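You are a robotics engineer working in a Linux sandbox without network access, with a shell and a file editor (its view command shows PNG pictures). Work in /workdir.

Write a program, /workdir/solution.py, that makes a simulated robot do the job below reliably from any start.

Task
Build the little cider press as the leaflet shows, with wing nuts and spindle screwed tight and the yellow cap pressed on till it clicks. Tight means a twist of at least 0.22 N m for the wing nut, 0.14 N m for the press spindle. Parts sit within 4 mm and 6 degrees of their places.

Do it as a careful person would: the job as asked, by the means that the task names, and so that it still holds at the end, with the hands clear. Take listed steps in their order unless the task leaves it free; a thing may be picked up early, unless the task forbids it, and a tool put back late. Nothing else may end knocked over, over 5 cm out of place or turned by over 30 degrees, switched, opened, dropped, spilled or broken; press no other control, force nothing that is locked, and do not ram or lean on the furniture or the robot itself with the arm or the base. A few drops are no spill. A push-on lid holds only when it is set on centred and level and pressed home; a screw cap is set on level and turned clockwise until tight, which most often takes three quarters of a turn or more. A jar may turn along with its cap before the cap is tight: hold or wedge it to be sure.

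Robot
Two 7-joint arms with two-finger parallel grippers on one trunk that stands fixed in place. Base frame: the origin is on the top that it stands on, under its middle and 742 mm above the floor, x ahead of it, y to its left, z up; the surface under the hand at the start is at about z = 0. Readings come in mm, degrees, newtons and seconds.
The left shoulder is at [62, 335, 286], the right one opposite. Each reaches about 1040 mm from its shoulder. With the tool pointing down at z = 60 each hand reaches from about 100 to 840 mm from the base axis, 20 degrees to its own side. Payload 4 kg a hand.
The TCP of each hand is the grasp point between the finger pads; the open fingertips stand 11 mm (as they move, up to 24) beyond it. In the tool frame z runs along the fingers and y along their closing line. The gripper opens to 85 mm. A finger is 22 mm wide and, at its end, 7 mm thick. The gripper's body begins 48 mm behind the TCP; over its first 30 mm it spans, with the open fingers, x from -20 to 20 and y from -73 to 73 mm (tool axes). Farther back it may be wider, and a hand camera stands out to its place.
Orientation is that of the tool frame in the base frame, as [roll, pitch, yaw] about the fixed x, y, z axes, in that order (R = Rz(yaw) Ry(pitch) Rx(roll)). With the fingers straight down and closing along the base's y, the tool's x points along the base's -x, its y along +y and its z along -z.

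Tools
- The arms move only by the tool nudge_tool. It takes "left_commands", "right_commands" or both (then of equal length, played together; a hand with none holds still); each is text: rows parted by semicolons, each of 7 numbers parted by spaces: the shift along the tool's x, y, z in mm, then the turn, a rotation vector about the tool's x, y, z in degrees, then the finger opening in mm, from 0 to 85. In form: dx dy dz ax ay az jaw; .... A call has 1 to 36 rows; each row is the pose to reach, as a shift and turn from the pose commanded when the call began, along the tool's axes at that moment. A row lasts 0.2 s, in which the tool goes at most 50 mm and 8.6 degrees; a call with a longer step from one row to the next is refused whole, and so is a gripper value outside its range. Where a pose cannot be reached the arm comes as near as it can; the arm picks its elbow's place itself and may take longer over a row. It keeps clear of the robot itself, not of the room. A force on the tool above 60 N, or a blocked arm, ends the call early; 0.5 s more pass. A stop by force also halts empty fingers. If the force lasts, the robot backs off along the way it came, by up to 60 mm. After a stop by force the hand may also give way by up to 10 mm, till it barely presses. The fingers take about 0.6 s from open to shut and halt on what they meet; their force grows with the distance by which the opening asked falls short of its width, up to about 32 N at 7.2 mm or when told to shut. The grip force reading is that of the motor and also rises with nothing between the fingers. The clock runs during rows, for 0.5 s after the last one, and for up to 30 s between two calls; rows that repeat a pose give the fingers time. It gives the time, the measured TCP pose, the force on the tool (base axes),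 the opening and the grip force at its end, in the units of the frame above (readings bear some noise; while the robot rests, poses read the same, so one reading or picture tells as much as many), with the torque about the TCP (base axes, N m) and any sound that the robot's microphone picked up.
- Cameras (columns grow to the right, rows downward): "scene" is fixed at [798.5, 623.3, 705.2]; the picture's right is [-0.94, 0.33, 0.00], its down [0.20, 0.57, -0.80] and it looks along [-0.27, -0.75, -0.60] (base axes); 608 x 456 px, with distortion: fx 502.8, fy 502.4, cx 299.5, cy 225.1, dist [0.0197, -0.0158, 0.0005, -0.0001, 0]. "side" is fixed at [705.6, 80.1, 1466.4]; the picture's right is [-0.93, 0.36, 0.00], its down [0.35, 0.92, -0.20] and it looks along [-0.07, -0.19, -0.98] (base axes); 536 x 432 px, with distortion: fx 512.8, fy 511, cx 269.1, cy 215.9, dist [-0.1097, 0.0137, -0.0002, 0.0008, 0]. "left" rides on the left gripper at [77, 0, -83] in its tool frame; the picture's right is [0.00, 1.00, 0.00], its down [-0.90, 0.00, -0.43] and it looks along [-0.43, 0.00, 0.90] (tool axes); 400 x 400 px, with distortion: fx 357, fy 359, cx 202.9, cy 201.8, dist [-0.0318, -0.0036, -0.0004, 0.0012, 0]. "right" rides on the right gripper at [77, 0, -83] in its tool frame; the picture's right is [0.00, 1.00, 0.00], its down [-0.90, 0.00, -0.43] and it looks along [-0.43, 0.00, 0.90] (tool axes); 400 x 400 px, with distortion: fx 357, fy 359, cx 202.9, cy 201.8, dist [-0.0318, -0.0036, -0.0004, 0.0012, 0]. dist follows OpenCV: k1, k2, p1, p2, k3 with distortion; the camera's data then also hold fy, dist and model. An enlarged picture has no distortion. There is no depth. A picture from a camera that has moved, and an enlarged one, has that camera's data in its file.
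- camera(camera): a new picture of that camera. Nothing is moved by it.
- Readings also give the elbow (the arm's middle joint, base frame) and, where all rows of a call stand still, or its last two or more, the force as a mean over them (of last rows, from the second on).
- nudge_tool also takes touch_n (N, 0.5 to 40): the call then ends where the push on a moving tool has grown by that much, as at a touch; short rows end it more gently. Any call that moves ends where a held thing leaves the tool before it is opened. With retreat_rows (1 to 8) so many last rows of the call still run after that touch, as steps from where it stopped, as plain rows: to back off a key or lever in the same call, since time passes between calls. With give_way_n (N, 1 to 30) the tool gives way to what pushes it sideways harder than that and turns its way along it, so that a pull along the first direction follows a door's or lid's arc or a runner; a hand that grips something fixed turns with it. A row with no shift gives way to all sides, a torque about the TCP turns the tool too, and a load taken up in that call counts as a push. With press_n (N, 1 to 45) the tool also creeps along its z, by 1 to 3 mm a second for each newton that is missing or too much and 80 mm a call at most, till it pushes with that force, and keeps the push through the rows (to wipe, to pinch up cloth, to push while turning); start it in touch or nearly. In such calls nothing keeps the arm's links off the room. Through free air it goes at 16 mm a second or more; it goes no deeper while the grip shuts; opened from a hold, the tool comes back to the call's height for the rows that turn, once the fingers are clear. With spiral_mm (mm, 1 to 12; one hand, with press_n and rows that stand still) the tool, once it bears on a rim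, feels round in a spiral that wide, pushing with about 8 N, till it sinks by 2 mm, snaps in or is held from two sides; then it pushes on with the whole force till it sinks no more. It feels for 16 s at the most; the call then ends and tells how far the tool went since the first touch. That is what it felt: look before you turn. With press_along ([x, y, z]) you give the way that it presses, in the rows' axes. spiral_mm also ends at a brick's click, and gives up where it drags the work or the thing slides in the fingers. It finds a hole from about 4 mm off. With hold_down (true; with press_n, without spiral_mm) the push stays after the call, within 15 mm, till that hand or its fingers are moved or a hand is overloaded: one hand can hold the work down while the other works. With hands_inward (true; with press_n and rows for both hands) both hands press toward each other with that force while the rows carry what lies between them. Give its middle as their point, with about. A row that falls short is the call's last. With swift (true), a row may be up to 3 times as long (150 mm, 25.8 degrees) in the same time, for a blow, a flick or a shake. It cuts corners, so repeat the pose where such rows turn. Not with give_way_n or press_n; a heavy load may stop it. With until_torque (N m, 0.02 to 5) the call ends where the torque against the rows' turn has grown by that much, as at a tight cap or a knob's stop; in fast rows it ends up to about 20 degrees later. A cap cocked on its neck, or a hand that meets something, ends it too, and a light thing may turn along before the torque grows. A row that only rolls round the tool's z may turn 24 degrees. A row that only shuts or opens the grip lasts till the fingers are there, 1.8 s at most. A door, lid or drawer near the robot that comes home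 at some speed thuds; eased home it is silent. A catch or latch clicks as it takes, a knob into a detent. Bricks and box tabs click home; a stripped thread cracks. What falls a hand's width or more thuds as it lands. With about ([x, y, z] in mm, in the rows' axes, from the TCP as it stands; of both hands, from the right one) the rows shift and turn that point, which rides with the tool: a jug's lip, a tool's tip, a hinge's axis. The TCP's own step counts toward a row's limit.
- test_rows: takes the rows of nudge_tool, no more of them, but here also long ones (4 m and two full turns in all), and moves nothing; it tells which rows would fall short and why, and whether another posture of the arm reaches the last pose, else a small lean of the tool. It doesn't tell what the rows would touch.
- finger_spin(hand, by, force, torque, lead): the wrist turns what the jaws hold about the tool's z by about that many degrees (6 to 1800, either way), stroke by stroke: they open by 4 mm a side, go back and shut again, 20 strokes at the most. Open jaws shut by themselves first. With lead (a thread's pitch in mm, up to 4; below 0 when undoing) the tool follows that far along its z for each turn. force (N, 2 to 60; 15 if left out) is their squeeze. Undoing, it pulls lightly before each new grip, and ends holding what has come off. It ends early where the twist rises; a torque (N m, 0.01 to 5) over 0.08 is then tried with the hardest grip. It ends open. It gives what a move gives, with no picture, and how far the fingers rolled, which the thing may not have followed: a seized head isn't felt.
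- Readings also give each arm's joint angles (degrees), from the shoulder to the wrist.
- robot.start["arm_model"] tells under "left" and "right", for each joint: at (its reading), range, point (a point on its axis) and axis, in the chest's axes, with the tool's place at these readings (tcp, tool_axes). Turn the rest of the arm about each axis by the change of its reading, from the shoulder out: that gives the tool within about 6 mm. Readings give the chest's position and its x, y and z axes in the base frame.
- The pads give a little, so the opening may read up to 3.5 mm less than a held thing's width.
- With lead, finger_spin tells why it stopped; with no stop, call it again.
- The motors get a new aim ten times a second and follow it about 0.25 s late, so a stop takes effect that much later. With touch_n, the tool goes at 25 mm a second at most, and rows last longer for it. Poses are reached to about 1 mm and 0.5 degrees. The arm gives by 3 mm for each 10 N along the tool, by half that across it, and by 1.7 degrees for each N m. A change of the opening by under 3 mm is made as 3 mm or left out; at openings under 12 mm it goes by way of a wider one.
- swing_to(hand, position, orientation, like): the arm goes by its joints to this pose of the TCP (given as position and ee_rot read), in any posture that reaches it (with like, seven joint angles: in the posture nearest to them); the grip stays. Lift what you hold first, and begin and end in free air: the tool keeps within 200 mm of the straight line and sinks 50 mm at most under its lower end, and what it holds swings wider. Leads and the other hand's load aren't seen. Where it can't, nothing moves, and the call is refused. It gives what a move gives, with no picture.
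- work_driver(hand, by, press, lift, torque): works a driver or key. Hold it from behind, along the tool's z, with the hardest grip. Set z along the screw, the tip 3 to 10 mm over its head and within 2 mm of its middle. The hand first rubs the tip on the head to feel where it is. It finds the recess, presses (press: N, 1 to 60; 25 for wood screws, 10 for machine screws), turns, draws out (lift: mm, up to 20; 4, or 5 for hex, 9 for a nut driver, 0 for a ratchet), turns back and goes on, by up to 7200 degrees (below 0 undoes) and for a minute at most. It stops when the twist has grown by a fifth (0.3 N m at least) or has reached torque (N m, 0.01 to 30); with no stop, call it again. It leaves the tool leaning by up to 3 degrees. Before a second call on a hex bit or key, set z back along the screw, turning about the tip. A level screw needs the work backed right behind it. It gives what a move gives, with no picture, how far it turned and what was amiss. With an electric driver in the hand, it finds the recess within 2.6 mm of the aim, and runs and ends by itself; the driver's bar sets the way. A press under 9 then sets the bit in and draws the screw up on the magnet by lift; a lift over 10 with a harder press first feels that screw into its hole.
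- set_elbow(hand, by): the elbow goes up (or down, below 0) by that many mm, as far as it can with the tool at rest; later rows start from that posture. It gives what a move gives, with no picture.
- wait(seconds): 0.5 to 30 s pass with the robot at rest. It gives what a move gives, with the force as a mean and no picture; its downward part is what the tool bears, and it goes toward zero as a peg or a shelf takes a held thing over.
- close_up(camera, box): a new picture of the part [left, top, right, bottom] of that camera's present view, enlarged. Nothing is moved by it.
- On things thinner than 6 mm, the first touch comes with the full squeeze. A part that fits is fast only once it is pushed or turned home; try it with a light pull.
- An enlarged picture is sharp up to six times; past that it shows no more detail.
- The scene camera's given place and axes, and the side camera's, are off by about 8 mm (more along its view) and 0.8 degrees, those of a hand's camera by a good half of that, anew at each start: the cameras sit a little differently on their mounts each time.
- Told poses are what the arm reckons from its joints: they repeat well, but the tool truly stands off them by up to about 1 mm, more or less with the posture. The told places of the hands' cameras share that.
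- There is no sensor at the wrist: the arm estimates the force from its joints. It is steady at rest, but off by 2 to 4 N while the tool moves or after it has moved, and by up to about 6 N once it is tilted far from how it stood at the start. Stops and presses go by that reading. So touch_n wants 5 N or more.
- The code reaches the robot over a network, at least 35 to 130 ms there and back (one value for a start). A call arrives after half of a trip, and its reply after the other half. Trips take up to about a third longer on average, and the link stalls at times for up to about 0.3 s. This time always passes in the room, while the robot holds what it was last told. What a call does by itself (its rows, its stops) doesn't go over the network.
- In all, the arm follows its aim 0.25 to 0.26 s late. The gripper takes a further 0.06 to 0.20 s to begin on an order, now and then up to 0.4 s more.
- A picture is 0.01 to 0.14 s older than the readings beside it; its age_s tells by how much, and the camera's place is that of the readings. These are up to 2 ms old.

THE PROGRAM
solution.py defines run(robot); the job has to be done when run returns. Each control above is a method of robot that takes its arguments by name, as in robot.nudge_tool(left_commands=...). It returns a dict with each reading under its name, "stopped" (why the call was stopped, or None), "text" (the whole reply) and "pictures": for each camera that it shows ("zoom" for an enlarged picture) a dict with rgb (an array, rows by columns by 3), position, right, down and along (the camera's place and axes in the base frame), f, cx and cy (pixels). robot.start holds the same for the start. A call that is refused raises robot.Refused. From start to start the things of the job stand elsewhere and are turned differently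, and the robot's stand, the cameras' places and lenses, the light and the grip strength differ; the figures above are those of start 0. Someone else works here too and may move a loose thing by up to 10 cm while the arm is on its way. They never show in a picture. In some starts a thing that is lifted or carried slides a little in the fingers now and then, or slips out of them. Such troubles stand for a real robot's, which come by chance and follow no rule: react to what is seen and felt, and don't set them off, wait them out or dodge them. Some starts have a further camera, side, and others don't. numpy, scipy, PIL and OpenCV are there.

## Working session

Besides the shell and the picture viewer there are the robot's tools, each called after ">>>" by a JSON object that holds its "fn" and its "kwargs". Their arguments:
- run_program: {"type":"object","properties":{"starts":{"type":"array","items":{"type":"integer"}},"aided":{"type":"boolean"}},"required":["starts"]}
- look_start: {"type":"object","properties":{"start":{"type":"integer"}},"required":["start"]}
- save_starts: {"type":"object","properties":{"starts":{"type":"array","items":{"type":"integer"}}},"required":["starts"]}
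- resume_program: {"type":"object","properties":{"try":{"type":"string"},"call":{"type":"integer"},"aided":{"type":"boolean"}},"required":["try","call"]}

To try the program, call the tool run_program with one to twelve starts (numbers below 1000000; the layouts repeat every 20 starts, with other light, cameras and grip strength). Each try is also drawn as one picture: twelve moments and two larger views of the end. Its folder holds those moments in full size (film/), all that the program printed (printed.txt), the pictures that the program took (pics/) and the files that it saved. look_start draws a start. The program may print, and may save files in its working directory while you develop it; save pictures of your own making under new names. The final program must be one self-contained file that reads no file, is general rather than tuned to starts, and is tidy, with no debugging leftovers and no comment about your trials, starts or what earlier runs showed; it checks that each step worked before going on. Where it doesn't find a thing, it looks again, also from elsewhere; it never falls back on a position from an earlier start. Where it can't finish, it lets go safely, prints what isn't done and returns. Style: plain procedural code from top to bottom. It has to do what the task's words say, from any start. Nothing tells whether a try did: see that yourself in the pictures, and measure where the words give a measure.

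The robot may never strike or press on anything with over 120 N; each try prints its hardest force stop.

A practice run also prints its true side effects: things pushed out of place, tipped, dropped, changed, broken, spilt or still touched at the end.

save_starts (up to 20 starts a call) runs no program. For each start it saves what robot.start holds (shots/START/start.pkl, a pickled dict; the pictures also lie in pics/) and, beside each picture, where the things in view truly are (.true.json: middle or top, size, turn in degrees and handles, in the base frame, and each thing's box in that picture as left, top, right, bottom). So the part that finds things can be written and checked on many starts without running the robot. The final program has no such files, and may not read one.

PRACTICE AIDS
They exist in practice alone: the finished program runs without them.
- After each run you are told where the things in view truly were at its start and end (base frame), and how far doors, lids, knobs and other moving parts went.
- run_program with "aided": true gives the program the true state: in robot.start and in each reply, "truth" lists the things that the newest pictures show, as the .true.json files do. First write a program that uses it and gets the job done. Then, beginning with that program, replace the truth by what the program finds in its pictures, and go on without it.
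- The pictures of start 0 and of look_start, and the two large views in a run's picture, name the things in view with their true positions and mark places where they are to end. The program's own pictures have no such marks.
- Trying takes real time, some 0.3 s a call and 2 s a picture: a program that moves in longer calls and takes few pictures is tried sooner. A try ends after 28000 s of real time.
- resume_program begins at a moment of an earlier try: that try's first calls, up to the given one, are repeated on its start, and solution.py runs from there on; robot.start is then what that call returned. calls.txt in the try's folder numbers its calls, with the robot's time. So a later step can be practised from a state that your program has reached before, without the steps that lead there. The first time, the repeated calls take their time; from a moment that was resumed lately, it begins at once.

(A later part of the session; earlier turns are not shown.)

```bash
cd /workdir; cut -c1-260 runs/021_start6/log.txt | sed -n '12,200p' | grep -v "inspect right stave.*12\.  .*q0.[789]\|swing\|^left\|^le\|===="
```

```text
 104  173.5 stave views [25, 26, 27, 28, 29]
 104  173.5 plan stave 20 goals left w30/46 grip [  0.    0.  116.6 -90.    0.  180. ] tool [ 232.4 -275.   128.6 -135.6    0.  -180. ] joints [-27.2, 14.3, -5.5, 85.0, 1.3, 80.8, -0.6] 
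 110  189.5 inspect left stave [ 232.9 -274.7   12.   -45.    -0.     0. ] d [ 0.2  0.6 -0.   0.  -0.   0.6] v[30] q0.90 0.90 0.28 
 114  194.0 inspect left stave [ 233.2 -274.7   12.   -44.7   -0.    -0. ] d [ 0.2  0.2 -0.  -0.  -0.   0.3] v[31] q0.93 0.93 0.29 
 120  205.9 measure_hold left stave w 30.0 d [-0.3 -0.3 -4.4 -0.   0.9 -0.1] free [-0.3 -0.3 -4.4 -0.   0.9 -0.1] v[32] q0.42 0.78 0.74 0.76 0.74 0.77 
 123  209.8   send feel<insert left 6 [ 474.4  114.2  158.7   45.2   -0.5 -179.9] e [-0.  -0.3 -2.5  0.1 -0.2 -0. ] F [-3.2  1.1  6.6] T [-0.23  0.09  0.03] w 30.0   [22.1, 30.5, -8.3, 95.0, 5.8, 54.8, -77.8]
 123  209.8 let_go stave in press frame [-59.7  -0.3  37.5 -89.9  -0.1   0.4]
 127  213.8 locate left stave [ 0.2  0.2 -0.2  0.  -0.   0. ] v[33] q0.88 0.88 0.88 
 128  217.8 plan stave 18 goals right w30/46 grip [  0.    0.  116.6  90.    0.  180. ] tool [ 329.6 -177.   128.6   44.8    0.   180. ] joints [0.8, 14.7, 31.7, 85.9, -7.7, 81.7, 8.7] 
 138  232.4 FORCED DROP stave [387.  20. 217.] thud
 138  232.4 ## Trying again: forced drop.
 152  259.0 spot stave v[36, 37, 38, 39] 0.12[343, -10, 65, 0]x 0.08[340, 15, 65, 0]x 0.08[314, 30, 65, 0]x 0.08[318, 17, 64, 0]x 0.08[332, 3, 65, 0]x 0.06[419, -59, 65, 0]x 0.06[385, -78, 64, 0]x 0.06[315, -12, 65, 0]x 0.06[416, -101, 64, 0] 0.05[402, -70, 65
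 152  259.0 spot stave v[36, 37, 38, 39] 0.40[517, -7, 250, 64]x 0.33[455, -85, 227, 66]x 0.31[464, -74, 202, 63]x 0.17[506, -115, 54, 50] 0.16[503, -18, 198, 62]x 0.16[442, -34, 242, 67]x 0.15[519, -72, 122, 91]x 0.15[483, -86, 21, 90]x 0.15[447, -63, 242, 60
 152  259.0 search stave [387.  20. 217.] -> None cpu 60
 152  259.0 plan stave 18 goals left w30/46 grip [   0.     0.   116.6  -90.     0.  -180. ] tool [ 362.2 -144.8  128.6 -134.9    0.   180. ] joints [47.3, 18.2, 8.7, 84.2, 3.2, 79.6, -110.2] 
 156  298.5 inspect left stave [ 363.2 -144.4   12.   -44.7   -0.    -0. ] d [ 0.4  1.  -0.  -0.  -0.   0.2] v[40] q0.77 0.77 0.28 
 160  302.2 inspect left stave [ 363.1 -144.5   12.   -44.6   -0.    -0. ] d [ 0.  -0.1 -0.  -0.  -0.   0.1] v[41] q0.81 0.81 0.15 
 164  312.8   send travel<insert left 11 [ 389.4   28.2  189.7   44.8   -0.1 -179.8] e [ 0.1  0.4 -3.   0.2  0.1  0.2] F [-1.   1.4  9.6] T [ 0.2   0.17 -0.04] w 30.0   [43.5, 25.5, 1.6, 96.5, -0.7, 58.3, -86.5]
 166  313.9 measure_hold left stave w 30.0 d [-0.  -0.4 -2.2 -0.2 -0.4 -0.1] free [ 2.1 -0.4 -5.9 -0.2 -0.7 -0.4] v[42] q0.79 0.81 0.81 0.72 0.59 0.72 
 167  315.1   send insert<insert left 1 [390.2  26.7 188.   44.8  -0.1 179.7] e [ 0.5  1.6 -7.1 -0.5 -0.   0. ] F [-2.5  3.6 21.3] T [ 0.06  0.1  -0.05] w 30.0   [43.5, 25.5, 1.6, 96.8, -0.8, 57.4, -86.5]
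 168  317.3 let_go stave in press frame [ 60.6   1.7  35.6 -90.    0.5  -0.4]
 170  320.6   send let_go<let_go left 2 [386.1  29.  194.   45.1   0.2 180. ] e [-0.5 -1.7  9.7  0.3 -0.3 -0.3] F [ 0.7 -0.1 -0.5] T [ 0.14  0.16 -0.07] w 38.9   [43.6, 24.6, 1.7, 96.9, -1.0, 58.4, -86.6]
 172  321.7 locate left stave None v[43] q0.10 0.10 0.01 
 173  324.3   send travel<see_home left 9 [ 389.6   32.3  239.    71.5  -10.2 -180. ] e [ 0.   0.   0.6 -0.1  0.2  0.4] F [-0.7  0.4  0.8] T [-0.1  -0.04  0.08] w 85.3  {'heard': 'thud'} 
 181  337.6 locate left stave None v[44, 45, 46] q-0.03 -0.05 -0.05 
 181  337.6 ## Trying again: the stave is not home.
 193  354.2 spot stave v[47, 48, 49, 50] 0.17[347, -9, 65, 0]x 0.14[325, 13, 65, 0]x 0.13[334, 3, 64, 0]x 0.12[342, 18, 65, 0]x 0.07[349, -28, 65, 0]x 0.07[416, -101, 65, 0] 0.06[516, 101, 65, 0]x 0.06[420, -58, 65, 0]x 0.05[498, 126, 64, 0]x 0.05[431, -56, 65
 193  354.2 spot stave v[47, 48, 49, 50] 0.51[318, 70, 20, 87]x 0.47[485, -91, 21, 90]x 0.44[519, -2, 250, 64]x 0.28[508, 8, 239, 82]x 0.27[449, 122, 97, 31]x 0.27[429, -50, 54, 47]x 0.25[481, 124, 92, 15]x 0.24[444, -54, 251, 61]x 0.19[511, -76, 144, 88]x 0.1
 193  354.2 search stave [389.  28.  90.] -> None cpu 53
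 193  354.2 plan stave 18 goals right w30/46 grip [  0.   -0.  116.6  90.    0.  180. ] tool [ 377.6 -224.4  128.6   42.5    0.   180. ] joints [0.3, 14.3, 30.8, 86.4, -7.2, 81.0, 8.3] 
 204  402.5 FORCED DROP stave [388.  19. 218.] thud
 204  402.5 ## Trying again: forced drop.
 218  429.0 spot stave v[53, 54, 55, 56] 0.21[346, -8, 64, 0]x 0.13[346, 19, 65, 0]x 0.10[325, 11, 65, 0]x 0.10[403, -74, 65, 0]x 0.08[316, 27, 64, 0]x 0.08[506, 127, 64, 0]x 0.07[385, -70, 65, 0]x 0.06[348, -57, 64, 0] 0.06[351, -28, 65, 0]x 0.05[418, -103, 6
 218  429.0 spot stave v[53, 54, 55, 56] 0.49[430, -67, 33, 87]x 0.46[461, -12, 25, 82]x 0.31[420, 69, 62, 84]x 0.25[513, -84, 142, 88]x 0.23[471, -23, 24, 76]x 0.23[501, 27, 226, 71]x 0.22[453, -44, 255, 47]x 0.20[491, -35, 24, 75]x 0.17[506, -116, 53, 50] 0.
 218  429.0 search stave [388.  19. 218.] -> None cpu 52
 218  429.0 plan stave 18 goals right w30/46 grip [  0.    0.  116.6  90.    0.  180. ] tool [ 410.1 -192.5  128.6   44.5    0.   180. ] joints [0.3, 14.7, 30.9, 86.1, -7.6, 81.2, 8.8] 
 231  479.4 measure_hold right stave w 30.0 d [ 0.  -0.1 -0.6 -0.4 -0.  -0. ] free [ 1.3 -0.6 -2.1 -0.9 -0.3 -0.6] v[59] q0.69 0.72 0.68 0.51 0.69 0.66 
 232  480.6   send insert<insert right 1 [389.8  30.2 185.9  45.   -0.5 179.9] e [ 1.5 -1.  -7.2 -0.1  0.4 -0.1] F [-2.5  0.3 14.9] T [-0.11 -0.05 -0.11] w 30.0   [47.9, 30.2, 0.8, 89.2, -0.3, 60.2, -2.2]
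 233  481.9   send feel<insert right 8 [ 391.    32.1  183.7   45.1   -1.1 -179.9] e [  4.6  -1.5 -32.    0.2   0.6  -0.1] F [-0.3 -0.5  0. ] T [0.09 0.12 0.02] w 30.0 stopped in row 3 (right hand): touch  
 236  483.9 measure_hold right stave w 30.0 d [ 0.3 -0.2  4.   0.4  1.7 -0.4] free [ 0.3 -0.2  4.   0.4  1.7 -0.4] v[60] q0.23 0.77 0.73 0.76 0.77 0.77 
 237  485.1   send insert<insert right 1 [391.   31.4 180.8  45.1  -1.3 180. ] e [ 1.5 -0.5 -6.1 -0.1  0.2 -0. ] F [-1.2 -0.8  9.9] T [-0.06  0.2   0.03] w 30.0   [47.7, 30.2, 0.5, 90.2, -0.3, 58.3, -2.0]
 238  486.3   send feel<insert right 8 [391.4  31.8 180.4  45.1  -1.6 180. ] e [  3.   -0.3 -32.7  -0.    0.3  -0. ] F [-0.6 -0.7  0.8] T [ 0.18  0.05 -0.01] w 30.0 stopped in row 3 (right hand): touch  
 241  488.2 measure_hold right stave w 30.0 d [-0.5  0.   0.5  0.2  1.8 -0. ] free [-0.5  0.   0.5  0.2  1.8 -0. ] v[61] q0.61 0.81 0.81 0.57 0.81 0.47 
 243  490.3   send insert<insert right 1 [ 389.4   29.2  180.2   45.5   -3.3 -179.9] e [ 0.3  0.7 -6.  -0.1 -0.1 -0. ] F [-0.6 -1.2 11.2] T [-0.19  0.1  -0.01] w 30.0   [47.5, 28.7, 0.2, 93.0, -0.1, 55.0, -1.7]
 244  491.5   send feel<insert right 8 [ 389.6   29.7  179.6   45.4   -3.7 -179.8] e [  2.3   0.8 -32.4   0.1   0.4   0.1] F [-0.6  0.9  1.1] T [0.   0.07 0.07] w 30.0 stopped in row 3 (right hand): touch  
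 247  493.4 measure_hold right stave w 30.0 d [-1.3  0.1  0.5  0.1  3.9  0.4] free [-1.3  0.1  0.5  0.1  3.9  0.4] v[62] q0.56 0.89 0.89 0.88 0.85 0.89 
 250  495.8 measure_hold right stave w 30.0 d [ 0.1  0.1 -0.2  0.1 -0.  -0. ] free [ 0.5  0.1 -0.6  0.2 -0.1 -0. ] v[63] q0.80 0.80 0.72 0.78 0.68 0.72 
 251  497.0   send insert<insert right 1 [ 388.2   28.2  179.4   45.    -7.7 -179.6] e [ 1.1 -0.7 -5.5  0.1  0.2 -0. ] F [-1.7  0.2 10.5] T [-0.11  0.08 -0.02] w 30.0   [47.3, 26.1, 0.0, 98.4, -0.1, 47.8, -2.2]
 252  498.2   send feel<insert right 8 [ 388.7   28.2  179.    45.    -7.7 -179.5] e [  5.2  -0.7 -31.8   0.1  -0.    0. ] F [-0.2  0.9  0. ] T [-0.02  0.13  0.03] w 30.0 stopped in row 3 (right hand): touch  
 255  500.1 measure_hold right stave w 30.0 d [-1.3  0.1  0.8  0.   3.3  0.3] free [-1.3  0.1  0.8  0.   3.3  0.3] v[64] q0.73 0.91 0.90 0.70 0.84 0.90 
 257  502.1   send insert<insert right 1 [ 389.9   29.4  178.5   45.   -10.3 -179.7] e [ 2.1  0.3 -5.3 -0.1 -0.2 -0.2] F [-2.4 -1.9  9.9] T [-0.08 -0.1   0.03] w 30.0   [47.4, 25.0, 0.0, 100.8, 0.2, 43.9, -2.6]
 258  503.4   send feel<insert right 8 [ 391.9   31.8  177.7   45.   -11.  -179.7] e [ 10.    0.1 -30.5  -0.    0.7  -0. ] F [-0.9  0.1  0.2] T [ 0.16 -0.09  0.01] w 30.0 stopped in row 3 (right hand): touch  
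 259  504.2   send lift<insert right 1 [ 391.7   31.6  177.8   45.   -11.  -179.7] e [ 2.8 -0.3  0.7 -0.   0.7 -0. ] F [-0.9 -0.1 -0.5] T [ 0.18 -0.08  0.03] w 30.0   [47.3, 25.0, -0.1, 101.1, 0.3, 42.9, -2.7]
 261  505.3 measure_hold right stave w 30.0 d [-0.5  0.1 -1.6  0.1  5.3 -0.2] free [-0.5  0.1 -1.6  0.1  5.3 -0.2] v[65] q0.44 0.84 0.84 0.86 0.84 0.56 
 264  507.7 measure_hold right stave w 30.0 d [-0.3  0.   0.4  0.   0.2  0.1] free [-1.8 -0.1  2.  -0.1  1.2  0.1] v[66] q0.85 0.86 0.85 0.27 0.85 0.86 
 265  508.9   send insert<insert right 1 [ 386.8   26.4  177.2   45.   -16.1 -179.5] e [ 1.4  0.  -3.  -0.1  0.2 -0.1] F [-1.7 -0.4  5.5] T [-0.13 -0.11  0.06] w 30.0   [47.2, 21.9, -0.3, 108.0, 0.5, 34.0, -2.8]
 266  510.1   send feel<insert right 7 [ 387.    26.7  177.1   45.   -16.3 -179.6] e [  9.6  -0.1 -28.7  -0.1   0.2  -0. ] F [-1.3  0.6  0.9] T [-0.13 -0.07  0.02] w 30.0 stopped in row 3 (right hand): touch  
 269  512.0 measure_hold right stave w 30.0 d [-0.3  0.2 -0.3  0.4  1.1  0.1] free [-1.7  0.1  1.4  0.1  1.9  0.3] v[67] q0.71 0.82 0.80 0.31 0.23 0.21 
 271  514.0   send insert<insert right 1 [ 386.7   27.9  177.    44.9  -17.  -179.2] e [ 1.4  0.  -2.6 -0.2 -0.1 -0.1] F [-1.5 -1.2  6.6] T [ 0.   -0.15  0.05] w 30.0   [47.0, 21.6, -0.6, 108.9, 0.3, 32.4, -2.7]
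 272  515.2   send feel<insert right 7 [ 386.6   28.5  176.8   44.9  -17.2 -179.1] e [  9.7  -0.2 -28.    0.1   0.2  -0. ] F [-0.7  0.2  1.1] T [-0.09  0.    0.1 ] w 30.0 stopped in row 3 (right hand): touch  
 275  517.2 measure_hold right stave w 30.0 d [-0.4  0.2 -0.6  0.4  1.9  0.1] free [-2.9  0.2  2.5  0.1  3.6  0.4] v[68] q0.60 0.30 0.25 0.39 0.42 0.68 
 278  520.4   send feel<insert right 6 [ 388.3   25.8  176.5   44.7  -18.9 -178.6] e [  9.   -1.4 -23.2  -0.2  -0.    0. ] F [-0.4  0.3  1. ] T [ 0.02 -0.01 -0.01] w 30.0 stopped in row 3 (right hand): touch  
 281  522.4 measure_hold FAILED v[69] q0.30 0.19 0.34 0.34 0.24 0.26
 281  522.4 ## Trying again: the stave lies askew in the fingers.
 283  530.6   send feel<set_down right 12 [ 200.9 -107.   117.8  134.5  -19.3 -178.7] e [ 2.4  0.6 -4.7 -0.2  0.2  0.1] F [0.  0.1 0.7] T [-0.01  0.1   0.12] w 30.0 stopped in row 12 (right hand): touch  
 283  530.6 let_go stave in press frame [288.9 -41.1   5.3 179.8  -0.2   0.2]
 297  550.5 spot stave v[70, 71, 72, 73] 0.14[83, 11, 65, 0] 0.11[270, -229, 64, 0] 0.11[299, -205, 65, 0] 0.09[248, -237, 64, 0]x 0.09[260, -239, 64, 0] 0.08[318, -214, 65, 0] 0.08[166, -81, 65, 0]x 0.07[321, -202, 64, 0] 0.05[74, -144, 64, 0] 0.04[288, -61, 
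 297  550.5 spot stave v[70, 71, 72, 73] 0.62[176, -85, 36, 71] 0.50[302, -205, 32, 88]x 0.44[264, -241, 32, 91] 0.43[332, -177, 31, 89]x 0.34[274, -236, 26, 86]x 0.27[225, -135, 12, 89]x 0.25[106, -106, 51, 87] 0.24[146, -222, 26, 89] 0.22[117, -120, 34, 86]x
 306  578.1 pin_down stave [175.9 -85.1  36.7] [-134.3    1.3   70.1] possible True v[74, 75, 76] q0.56 0.56 0.26 0.38 0.26 
 306  578.1 search stave [ 198. -104.   58.] -> [ 211.5 -119.3   18.8 -134.3    1.3   70.1] cpu 15
 306  578.1 plan stave 18 goals None 
 306  578.1 plan stave 8 goals None 
 306  578.1 ## Trying again: the stave lies where the fingers cannot get at it.
 306  578.1 plan stave 18 goals right w30/46 grip [  0.   -0.  116.6  90.    0.  180. ] tool [ 264.7 -242.1  128.6   43.6    0.   180. ] joints [1.2, 31.0, -80.1, 125.6, 31.0, 54.0, 80.9] 
 317  598.0 FORCED DROP stave [352. -53. 275.] thud
 317  598.0 ## Trying again: forced drop.
 329  618.3 spot stave v[79, 80, 81, 82] 0.09[300, -188, 64, 0] 0.07[355, -28, 64, 0]x 0.07[369, -151, 65, 0] 0.06[224, 40, 64, 0] 0.05[357, -173, 64, 0] 0.05[259, -121, 64, 0] 0.04[245, -88, 64, 0] 0.03[395, -114, 65, 0] 0.03[285, -181, 64, 0] 0.02[402, -145,
 329  618.3 spot stave v[79, 80, 81, 82] 0.59[419, 35, 61, 87]x 0.58[428, -70, 39, 91] 0.38[332, -176, 27, 86]x 0.35[459, -13, 36, 83]x 0.35[437, -58, 27, 88]x 0.34[438, -157, 29, 89]x 0.33[490, -100, 21, 74]x 0.31[310, 50, 40, 63]x 0.30[456, 62, 69, 69]x 0.30
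 338  663.5 pin_down stave [428.8 -69.6  37.5] [-126.8   -1.5   90.1] possible True v[83, 84, 85] q0.71 0.47 0.39 0.26 0.21 
 338  663.5 search stave [352. -53. 275.] -> [ 386.7  -38.2   37.4 -126.8   -1.5  -89.9] cpu 52
 338  663.5 plan stave 18 goals right w30/46 grip [  0.2 -19.6 119.4  90.  -40.  180. ] tool [ 482.5 -109.3   57.2  -38.6   49.9  177.6] joints [-129.6, -32.0, -147.5, 94.7, -23.9, 63.6, 141.3] 
 345  686.1 inspect right stave [ 386.   -37.7   37.4 -126.4   -1.5  -89.9] d [ 0.1  0.  -0.8 -0.  -0.3  0. ] v[86] q0.75 0.05 0.11 
 349  689.5 inspect right stave [ 384.   -39.2   37.4 -125.3   -1.5  -89.9] d [ 2.4  0.1 -0.8  0.1 -1.1  0. ] v[87] q0.63 0.05 0.26 
 353  700.2   send travel<insert right 14 [ 438.   110.6  221.9   80.7  -40.  -179.7] e [ 19.8  -0.  -24.2   0.2   0.    0.2] F [0.  0.2 1.4] T [-0.09  0.16  0.21] w 0.0 EXC  
 353  700.2 ## Trying again: the stave slipped out of the fingers.
 368  727.8 spot stave v[88, 89, 90, 91] 0.22[555, 117, 65, 0]x 0.18[523, 152, 65, 0]x 0.14[559, 243, 65, 0] 0.13[546, 241, 64, 0] 0.13[550, 171, 65, 0] 0.13[576, 255, 65, 0] 0.09[525, 238, 64, 0]x 0.08[548, 222, 65, 0]x 0.07[507, 128, 65, 0]x 0.07[558, 262, 6
 368  727.8 spot stave v[88, 89, 90, 91] 0.71[420, 33, 64, 90] 0.53[523, 184, 31, 78] 0.41[313, 18, 24, 87]x 0.32[309, -7, 20, 90]x 0.24[426, 170, 25, 78]x 0.24[322, 20, 35, 90]x 0.20[567, 247, 40, 66]x 0.16[490, 253, 235, 37]x 0.15[552, 163, 244, 33]x 0.13[53
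 377  773.1 pin_down stave [420.2  33.4  63.6] [-47.9  -0.9  89.7] possible True v[92, 93, 94] q0.82 0.82 0.62 0.49 0.49 
 377  773.1 search stave [441. 130. 154.] -> [459.1  68.6  63.4 -47.9  -0.9  89.7] cpu 60
 377  773.1 plan stave 18 goals None 
 377  773.1 plan stave 8 goals None 
 377  773.1 ## Trying again: the stave lies where the fingers cannot get at it.
 377  773.1 plan stave 18 goals right w30/46 grip [ -0.    0.  116.6  90.    0.  180. ] tool [ 325.5 -269.1  128.6  -43.6    0.   180. ] joints [-24.9, 13.9, -2.3, 85.2, 0.4, 80.8, 0.2] 
 382  787.5 inspect right stave None d None v[95] q0.31 0.45 0.12 
 382  787.5 ## Trying again: the stave is not where it was seen.
 394  806.0 spot stave v[96, 97, 98, 99] 0.53[346, -258, 64, 0] 0.48[313, -291, 64, 0] 0.45[298, -210, 65, 0] 0.21[279, -326, 65, 0] 0.19[322, -229, 65, 0] 0.18[293, -301, 64, 0] 0.18[338, -282, 64, 0] 0.14[288, -316, 65, 0] 0.14[308, -189, 64, 0] 0.13[318, -1
 403  821.8 pin_down stave [ 346.2 -258.1   64.9] [135.3   0.1  -0.1] possible True v[100, 101, 102] q0.69 0.20 0.09 0.12 0.42 
 403  821.8 search stave [ 325. -269.   64.] -> [ 346.2 -258.1   12.   135.3    0.     0. ] cpu 4
 403  821.8 plan stave 18 goals right w30/46 grip [ -0.    0.  116.6 -90.    0.  180. ] tool [ 346.2 -258.1  128.6   45.3    0.   180. ] joints [26.2, 8.6, 8.5, 120.8, 5.2, 53.6, -120.7] 
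 416  843.5 measure_hold right stave w 30.0 d [ 0.2 -0.1 -0.2 -0.2 -0.1  0. ] free [ 0.9 -0.2 -1.2 -0.3 -0.2 -0.1] v[105] q0.81 0.82 0.79 0.82 0.80 0.53 
 417  844.8   send insert<insert right 1 [ 389.9   29.8  186.5   45.    -0.5 -179.8] e [ 1.8 -0.9 -7.6  0.1  0.4 -0.1] F [-0.7  0.3 15.2] T [-0.13  0.19  0.07] w 30.0   [37.1, 31.3, -15.8, 88.7, 9.1, 60.7, -10.1]
 418  846.0   send feel<insert right 8 [ 389.9   30.   185.5   45.1   -0.4 -179.9] e [  3.1  -1.2 -33.5  -0.1  -0.1  -0.1] F [0.5 0.1 0.2] T [0.03 0.21 0.02] w 30.0 stopped in row 3 (right hand): touch  
 421  848.0 measure_hold right stave w 30.0 d [ 0.3 -0.1  3.8  0.5  1.7 -0.4] free [ 0.3 -0.1  3.8  0.5  1.7 -0.4] v[106] q0.23 0.82 0.82 0.44 0.82 0.46 
 423  850.0   send insert<insert right 1 [389.9  30.4 181.7  45.1  -1.7 179.9] e [ 1.2 -0.2 -6.5 -0.2  0.3 -0. ] F [-0.8 -1.4 13.7] T [-0.16 -0.07  0.11] w 30.0   [37.4, 31.0, -15.6, 90.4, 9.6, 58.3, -10.5]
 424  851.3   send feel<insert right 8 [391.8  32.2 180.1  45.1  -2.3 180. ] e [  5.2   0.4 -31.8   0.1   0.6   0. ] F [1.2 1.3 0.2] T [-0.21  0.31  0.1 ] w 30.0 stopped in row 3 (right hand): touch  
 425  852.1   send lift<insert right 1 [391.7  32.2 180.6  45.1  -2.3 180. ] e [ 2.6  0.  -0.2  0.1  0.6  0. ] F [1.3 1.2 0. ] T [-0.2   0.33  0.1 ] w 30.0   [37.3, 31.0, -15.6, 90.6, 9.7, 57.4, -10.5]
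 427  853.2 measure_hold right stave w 30.0 d [-1.2  0.   2.6  0.1  4.2 -0. ] free [-1.2  0.   2.6  0.1  4.2 -0. ] v[107] q0.49 0.84 0.83 0.83 0.84 0.84 
 430  855.7 measure_hold right stave w 30.0 d [ 0.1  0.1 -0.2  0.1 -0.   0. ] free [ 0.4  0.1 -0.5  0.2 -0.1  0.1] v[108] q0.81 0.81 0.81 0.81 0.72 0.74 
 431  857.0   send insert<insert right 1 [ 388.4   28.4  178.6   45.1   -5.9 -179.8] e [ 1.   0.5 -5.9 -0.2  0.1  0.2] F [ 0.8  0.  12.3] T [-0.41  0.19 -0.02] w 30.0   [36.7, 28.3, -15.7, 95.9, 9.9, 51.2, -11.0]
 432  858.2   send feel<insert right 8 [ 388.2   29.   177.8   45.    -6.1 -179.5] e [  3.9   0.4 -31.9   0.3   0.2   0.1] F [1.4 0.  0.9] T [-0.05  0.26 -0.01] w 30.0 stopped in row 3 (right hand): touch  
 435  860.1 measure_hold right stave w 30.0 d [-0.1  0.1  0.3  0.2  2.2  0.2] free [-0.1  0.1  0.3  0.2  2.2  0.2] v[109] q0.57 0.79 0.79 0.79 0.79 0.79 
 437  862.2   send insert<insert right 1 [ 389.    28.2  177.2   45.    -7.8 -178.9] e [ 1.1 -1.3 -4.7  0.3 -0.1  0. ] F [-0.9  1.2  8.1] T [-0.33  0.38 -0.01] w 30.0   [35.6, 27.4, -16.1, 98.1, 9.3, 47.8, -10.2]
 438  863.4   send feel<insert right 8 [ 389.6   28.2  176.9   45.1   -8.4 -179. ] e [  4.9  -1.4 -31.1  -0.1   0.6  -0.1] F [1.5 1.5 1.3] T [-0.32  0.3   0.03] w 30.0 stopped in row 3 (right hand): touch  
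 441  865.3 measure_hold right stave w 30.0 d [-1.5 -0.1  1.1 -0.4  3.   0.2] free [-1.5 -0.1  1.1 -0.4  3.   0.2] v[110] q0.57 0.89 0.88 0.89 0.85 0.57 
 444  867.7 measure_hold right stave w 30.0 d [ 0.  -0.2  0.1 -0.2  0.  -0.1] free [-0.1 -0.2  0.1 -0.2  0.  -0.3] v[111] q0.78 0.78 0.77 0.78 0.61 0.57 
 445  868.9   send insert<insert right 1 [388.2  27.6 176.3  45.2 -11.3 179.9] e [ 1.3  0.5 -5.1 -0.3  0.2 -0.2] F [-0.3 -0.7  9.2] T [-0.23  0.32  0.08] w 30.0   [36.8, 25.5, -15.2, 102.2, 11.1, 42.4, -12.2]
 446  870.1   send feel<insert right 8 [ 388.9   28.   175.8   45.1  -11.4 -179.9] e [  7.3   1.1 -31.    0.2   0.1   0.1] F [ 0.4  0.6 -0.5] T [-0.03  0.11  0.06] w 30.0 stopped in row 3 (right hand): touch  
 449  872.1 measure_hold right stave w 30.0 d [-1.2  0.   0.4 -0.   3.6  0.1] free [-1.2  0.   0.4 -0.   3.6  0.1] v[112] q0.52 0.81 0.79 0.76 0.78 0.79 
 452  874.4 measure_hold right stave w 30.0 d [-0.   0.1  0.1  0.2  0.1  0.1] free [-1.8 -0.1  2.  -0.1  1.6 -0. ] v[113] q0.76 0.75 0.76 0.76 0.73 0.74 
 453  875.6   send insert<insert right 1 [386.5  26.7 175.4  44.6 -14.6 179.9] e [ 2.   0.2 -4.7 -0.3  0.   0.2] F [0.  0.1 8.2] T [-0.2   0.1   0.04] w 30.0   [37.3, 23.7, -14.5, 106.2, 12.0, 36.8, -14.0]
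 454  876.8   send feel<insert right 8 [ 386.5   26.8  175.    44.6  -14.6 -179.8] e [  9.1   0.6 -30.4   0.3  -0.    0. ] F [0.1 0.7 1. ] T [-0.09  0.15 -0.03] w 30.0 stopped in row 3 (right hand): touch  
 457  878.8 measure_hold right stave w 30.0 d [-0.5  0.2  0.2  0.4  1.8  0. ] free [ 0.4  0.3 -1.1  0.4  1.8 -0.1] v[114] q0.73 0.72 0.71 0.33 0.74 0.68 
 459  880.9   send insert<insert right 1 [ 385.9   27.3  174.8   45.   -16.2 -179.4] e [ 1.6 -0.3 -4.5 -0.1 -0.2 -0.2] F [-1.  -0.6  8.5] T [-0.36  0.14  0.05] w 30.0   [36.3, 23.0, -15.0, 108.0, 11.6, 33.9, -13.1]
 460  882.1   send feel<insert right 8 [ 386.6   27.1  174.3   45.   -16.5 -179.2] e [  9.1   0.8 -29.9   0.2   0.3  -0. ] F [-0.4  0.6  0.8] T [-0.13  0.07  0.1 ] w 30.0 stopped in row 3 (right hand): touch  
 463  884.0 measure_hold right stave w 30.0 d [-0.8  0.1 -0.5  0.2  3.4 -0. ] free [-0.8  0.1 -0.5  0.2  3.4 -0. ] v[115] q0.44 0.37 0.70 0.72 0.70 0.64 
 466  886.4 measure_hold right stave w 30.0 d [-0.2 -0.   0.2 -0.1  0.2  0. ] free [ 1.8  0.3 -2.3  0.5 -2.1  0.6] v[116] q0.68 0.24 0.31 0.24 0.18 0.64 
 467  887.6   send insert<insert right 1 [ 387.2   24.6  174.    44.5  -20.  -178.5] e [ 1.5 -1.3 -3.7  0.4  0.1  0.1] F [-1.5  1.7  7.3] T [-0.17  0.12  0.1 ] w 30.0   [35.1, 21.5, -15.1, 112.3, 11.5, 27.2, -12.8]
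 468  888.8   send feel<insert right 5 [ 388.2   24.7  173.6   44.6  -20.  -178.8] e [  8.1  -1.2 -18.5  -0.3  -0.   -0.1] F [0.4 0.9 1.2] T [-0.19  0.12  0.08] w 30.0 stopped in row 3 (right hand): touch  
 471  890.8 measure_hold right stave w 30.0 d [ 0.2  0.  -3.8  0.1 18.4 -0.2] free [ 0.2  0.  -3.8  0.1 18.4 -0.2] v[117] q0.46 0.59 0.40 0.60 0.40 0.27 
 471  890.8 ## Trying again: the stave cannot be set in as it lies in the fingers.
 472  898.0   send travel<set_down right 17 [ 343.5 -264.   207.4   44.9  -38.  -178.9] e [ 27.2   1.4 -34.4   0.3  -0.5  -0.2] F [-0.5  0.7  1.4] T [-0.18  0.19  0.11] w 30.0   [-97.1, 37.3, -104.4, 144.8, 33.0, 18.2, 15.2]
 473  898.8   send travel<set_down right 1 [ 344.4 -263.6  205.2   44.9  -38.  -178.9] e [ 26.5   1.8 -32.1   0.3  -0.5  -0.2] F [-0.4  0.2  1.6] T [-0.19  0.14  0.09] w 30.0   [-96.7, 36.4, -103.1, 145.0, 31.1, 17.1, 17.5]
 473  898.8 ## Trying again: the right hand did not get to [ 342. -263.  164.].
 474  900.4   send travel<set_down right 4 [ 343.9 -263.6  207.2   44.4  -38.3 -178.6] e [ 27.5   1.4 -33.9   0.3  -0.2   0.2] F [0.3 1.1 1.3] T [-0.28  0.24  0.08] w 30.0   [-97.9, 35.8, -103.3, 145.0, 26.7, 16.7, 22.0]
 475  901.2   send travel<set_down right 1 [ 344.3 -264.3  205.2   44.4  -38.4 -178.6] e [ 26.1   2.2 -32.4   0.3  -0.1   0.2] F [0.2 1.  1. ] T [-0.26  0.2   0.17] w 30.0   [-97.4, 35.8, -102.3, 145.1, 27.0, 16.2, 22.2]
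 475  901.2 ## Trying again: the right hand did not get to [ 342. -263.  164.].
 476  902.8   send travel<set_down right 4 [ 344.2 -262.8  206.2   44.6  -38.1 -178.8] e [ 27.5   1.1 -32.6   0.2  -0.4   0. ] F [-1.   1.5  2.4] T [-0.4   0.1   0.07] w 30.0   [-98.2, 34.3, -102.4, 145.0, 21.6, 16.0, 27.5]
 477  903.7   send travel<set_down right 1 [ 343.9 -262.5  203.7   44.7  -38.1 -178.7] e [ 25.9   0.7 -30.6   0.4  -0.4  -0. ] F [-1.4  1.7  2.6] T [-0.37  0.11  0.  ] w 30.0   [-97.2, 34.8, -101.9, 145.3, 24.9, 15.6, 24.3]
 477  903.7 ## Trying again: the right hand did not get to [ 342. -263.  164.].
 478  905.3   send travel<set_down right 4 [ 343.8 -263.7  206.4   44.7  -38.1 -178.7] e [ 26.9   1.4 -33.3   0.4  -0.4  -0. ] F [-0.3  1.9  1.5] T [-0.25  0.14  0.08] w 30.0   [-98.5, 34.2, -102.3, 144.9, 20.4, 16.1, 29.0]
 479  906.1   send travel<set_down right 1 [ 344.  -264.   204.8   44.6  -38.1 -178.7] e [ 25.8   1.8 -32.1   0.3  -0.4   0. ] F [0.1 1.4 2.1] T [-0.26  0.29  0.09] w 30.0   [-97.8, 34.6, -101.9, 145.1, 23.1, 15.8, 26.4]
 479  906.1 ## Trying again: the right hand did not get to [ 342. -263.  164.].
 479  906.1 ## Stopped: the stave could not be mounted.
 480  907.7   send travel<set_down right 4 [ 343.7 -262.7  206.8   44.5  -38.2 -178.7] e [ 27.6   0.6 -33.2   0.3  -0.3   0.1] F [-0.8  1.4  2.5] T [-0.29  0.26  0.01] w 30.0   [-98.3, 34.5, -102.6, 145.0, 22.3, 16.0, 26.7]
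 481  908.5   send travel<set_down right 1 [ 344.1 -263.8  204.4   44.5  -38.2 -178.7] e [ 25.8   1.7 -31.7   0.3  -0.3   0.1] F [-0.6  1.8  2.3] T [-0.32  0.2  -0.03] w 30.0   [-97.8, 34.5, -101.7, 145.2, 22.6, 15.5, 26.9]
 481  908.5 ## The right hand could not clear up: the right hand did not get to [ 342. -263.  164.].
 482  912.8   send travel<park right 18 [ 442.1 -488.5  334.6  -22.3    0.2 -179.9] e [ 1.4 -2.2  0.4  0.1 -0.2  0. ] F [-0.4  0.8  0.9] T [-0.04  0.04  0.08] w 85.3  {'heard': 'thud'} 
 482  912.8 ## Not done: staves, hoop, plate, block, beam, wing nuts, spindle, handle, cap.
 482  912.8 end real 1284
```

```bash
cd /workdir && ls -la . src dev && wc -l src/*
```

```text
.:
total 124
drwxr-xr-x  9 agent agent  4096 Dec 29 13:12 .
drwxr-xr-x 22 root  root   4096 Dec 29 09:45 ..
drwxr-xr-x  2 agent agent  4096 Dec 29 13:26 dev
drwxr-xr-x  3 agent agent  4096 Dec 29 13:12 old
drwxr-xr-x  2 agent agent  4096 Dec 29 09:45 pics
drwxr-xr-x 31 agent agent  4096 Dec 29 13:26 runs
drwxr-xr-x 22 agent agent  4096 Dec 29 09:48 shots
-rw-r--r--  1 agent agent 78675 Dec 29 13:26 solution.py
drwxr-xr-x  2 agent agent  4096 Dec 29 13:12 src
drwxr-xr-x  3 agent agent  4096 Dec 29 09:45 start0

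dev:
total 16844
drwxr-xr-x 2 agent agent    4096 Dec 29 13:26 .
drwxr-xr-x 9 agent agent    4096 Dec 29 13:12 ..
-rw-r--r-- 1 agent agent     741 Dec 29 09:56 X.pkl
-rw-r--r-- 1 agent agent     801 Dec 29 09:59 Xl.pkl
-rw-r--r-- 1 agent agent     741 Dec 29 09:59 Xr.pkl
-rw-r--r-- 1 agent agent     277 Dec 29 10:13 build.py
-rw-r--r-- 1 agent agent    1118 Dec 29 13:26 drop.py
-rw-r--r-- 1 agent agent     536 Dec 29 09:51 e1.py
-rw-r--r-- 1 agent agent    1679 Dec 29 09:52 e2.py
-rw-r--r-- 1 agent agent    1436 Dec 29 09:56 e3.py
-rw-r--r-- 1 agent agent    2409 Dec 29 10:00 e4.py
-rw-r--r-- 1 agent agent    1065 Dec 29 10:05 e5.py
-rw-r--r-- 1 agent agent     147 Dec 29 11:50 ed.py
-rw-r--r-- 1 agent agent     471 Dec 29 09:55 f1.py
-rw-r--r-- 1 agent agent    1593 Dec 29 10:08 f10.py
-rw-r--r-- 1 agent agent    1639 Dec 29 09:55 f2.py
-rw-r--r-- 1 agent agent    1925 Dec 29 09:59 f3.py
-rw-r--r-- 1 agent agent     728 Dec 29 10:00 f4.py
-rw-r--r-- 1 agent agent    1336 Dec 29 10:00 f5.py
-rw-r--r-- 1 agent agent    2135 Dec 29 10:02 f6.py
-rw-r--r-- 1 agent agent    2621 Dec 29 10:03 f7.py
-rw-r--r-- 1 agent agent     613 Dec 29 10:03 f8.py
-rw-r--r-- 1 agent agent    1108 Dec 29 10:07 f9.py
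-rw-r--r-- 1 agent agent     967 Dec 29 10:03 g.py
-rw-r--r-- 1 agent agent    5263 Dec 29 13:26 hook.py
-rw-r--r-- 1 agent agent    1900 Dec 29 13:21 ld.py
-rw-r--r-- 1 agent agent    1723 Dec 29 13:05 leaf.py
-rw-r--r-- 1 agent agent    2084 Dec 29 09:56 lib0.py
-rw-r--r-- 1 agent agent 3884780 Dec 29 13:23 m.png
-rw-r--r-- 1 agent agent  896205 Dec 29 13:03 m1.png
-rw-r--r-- 1 agent agent 3244494 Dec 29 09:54 m2.png
-rw-r--r-- 1 agent agent    8496 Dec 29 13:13 mem.txt
-rw-r--r-- 1 agent agent     631 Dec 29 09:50 mont.py
-rw-r--r-- 1 agent agent    1065 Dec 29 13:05 mos.py
-rw-r--r-- 1 agent agent     325 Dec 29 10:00 mounts0.pkl
-rw-r--r-- 1 agent agent     325 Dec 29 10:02 mounts1.pkl
-rw-r--r-- 1 agent agent 4505856 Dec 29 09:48 scenes0.png
-rw-r--r-- 1 agent agent 4446133 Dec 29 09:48 scenes1.png
-rw-r--r-- 1 agent agent     834 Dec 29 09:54 show.py
-rw-r--r-- 1 agent agent    8981 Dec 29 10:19 state0.pkl
-rw-r--r-- 1 agent agent    8981 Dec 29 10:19 state5.pkl
-rw-r--r-- 1 agent agent     893 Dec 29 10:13 sv.py
-rw-r--r-- 1 agent agent    1009 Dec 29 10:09 t1.py
-rw-r--r-- 1 agent agent     763 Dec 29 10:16 t2.py
-rw-r--r-- 1 agent agent     728 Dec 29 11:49 t3.py
-rw-r--r-- 1 agent agent     821 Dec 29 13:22 t4.py
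-rw-r--r-- 1 agent agent    2059 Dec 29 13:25 t5.py
-rw-r--r-- 1 agent agent     993 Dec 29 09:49 tab.py
-rw-r--r-- 1 agent agent    4037 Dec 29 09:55 vis0.py
-rw-r--r-- 1 agent agent     802 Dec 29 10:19 x1.py
-rw-r--r-- 1 agent agent     891 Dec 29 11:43 x10.py
-rw-r--r-- 1 agent agent     678 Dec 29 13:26 x11.py
-rw-r--r-- 1 agent agent    2354 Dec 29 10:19 x2.py
-rw-r--r-- 1 agent agent    1392 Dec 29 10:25 x3.py
-rw-r--r-- 1 agent agent    2355 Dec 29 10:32 x4.py
-rw-r--r-- 1 agent agent    1207 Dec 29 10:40 x5.py
-rw-r--r-- 1 agent agent     618 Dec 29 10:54 x6.py
-rw-r--r-- 1 agent agent    1097 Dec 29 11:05 x7.py
-rw-r--r-- 1 agent agent    1540 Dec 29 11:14 x8.py
-rw-r--r-- 1 agent agent    1732 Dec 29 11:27 x9.py
-rw-r--r-- 1 agent agent     871 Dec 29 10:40 xl.py

src:
total 92
drwxr-xr-x 2 agent agent  4096 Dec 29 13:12 .
drwxr-xr-x 9 agent agent  4096 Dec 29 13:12 ..
-rw-r--r-- 1 agent agent  4679 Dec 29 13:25 10_head.py
-rw-r--r-- 1 agent agent 11005 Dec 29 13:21 20_shapes.py
-rw-r--r-- 1 agent agent 11254 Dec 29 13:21 30_vision.py
-rw-r--r-- 1 agent agent 11951 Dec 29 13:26 40_motion.py
-rw-r--r-- 1 agent agent 10935 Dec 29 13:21 50_find.py
-rw-r--r-- 1 agent agent 13468 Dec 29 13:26 60_handle.py
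-rw-r--r-- 1 agent agent  8309 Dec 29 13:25 70_steps.py
  128 src/10_head.py
  213 src/20_shapes.py
  194 src/30_vision.py
  257 src/40_motion.py
  206 src/50_find.py
  235 src/60_handle.py
  175 src/70_steps.py
 1408 total
```

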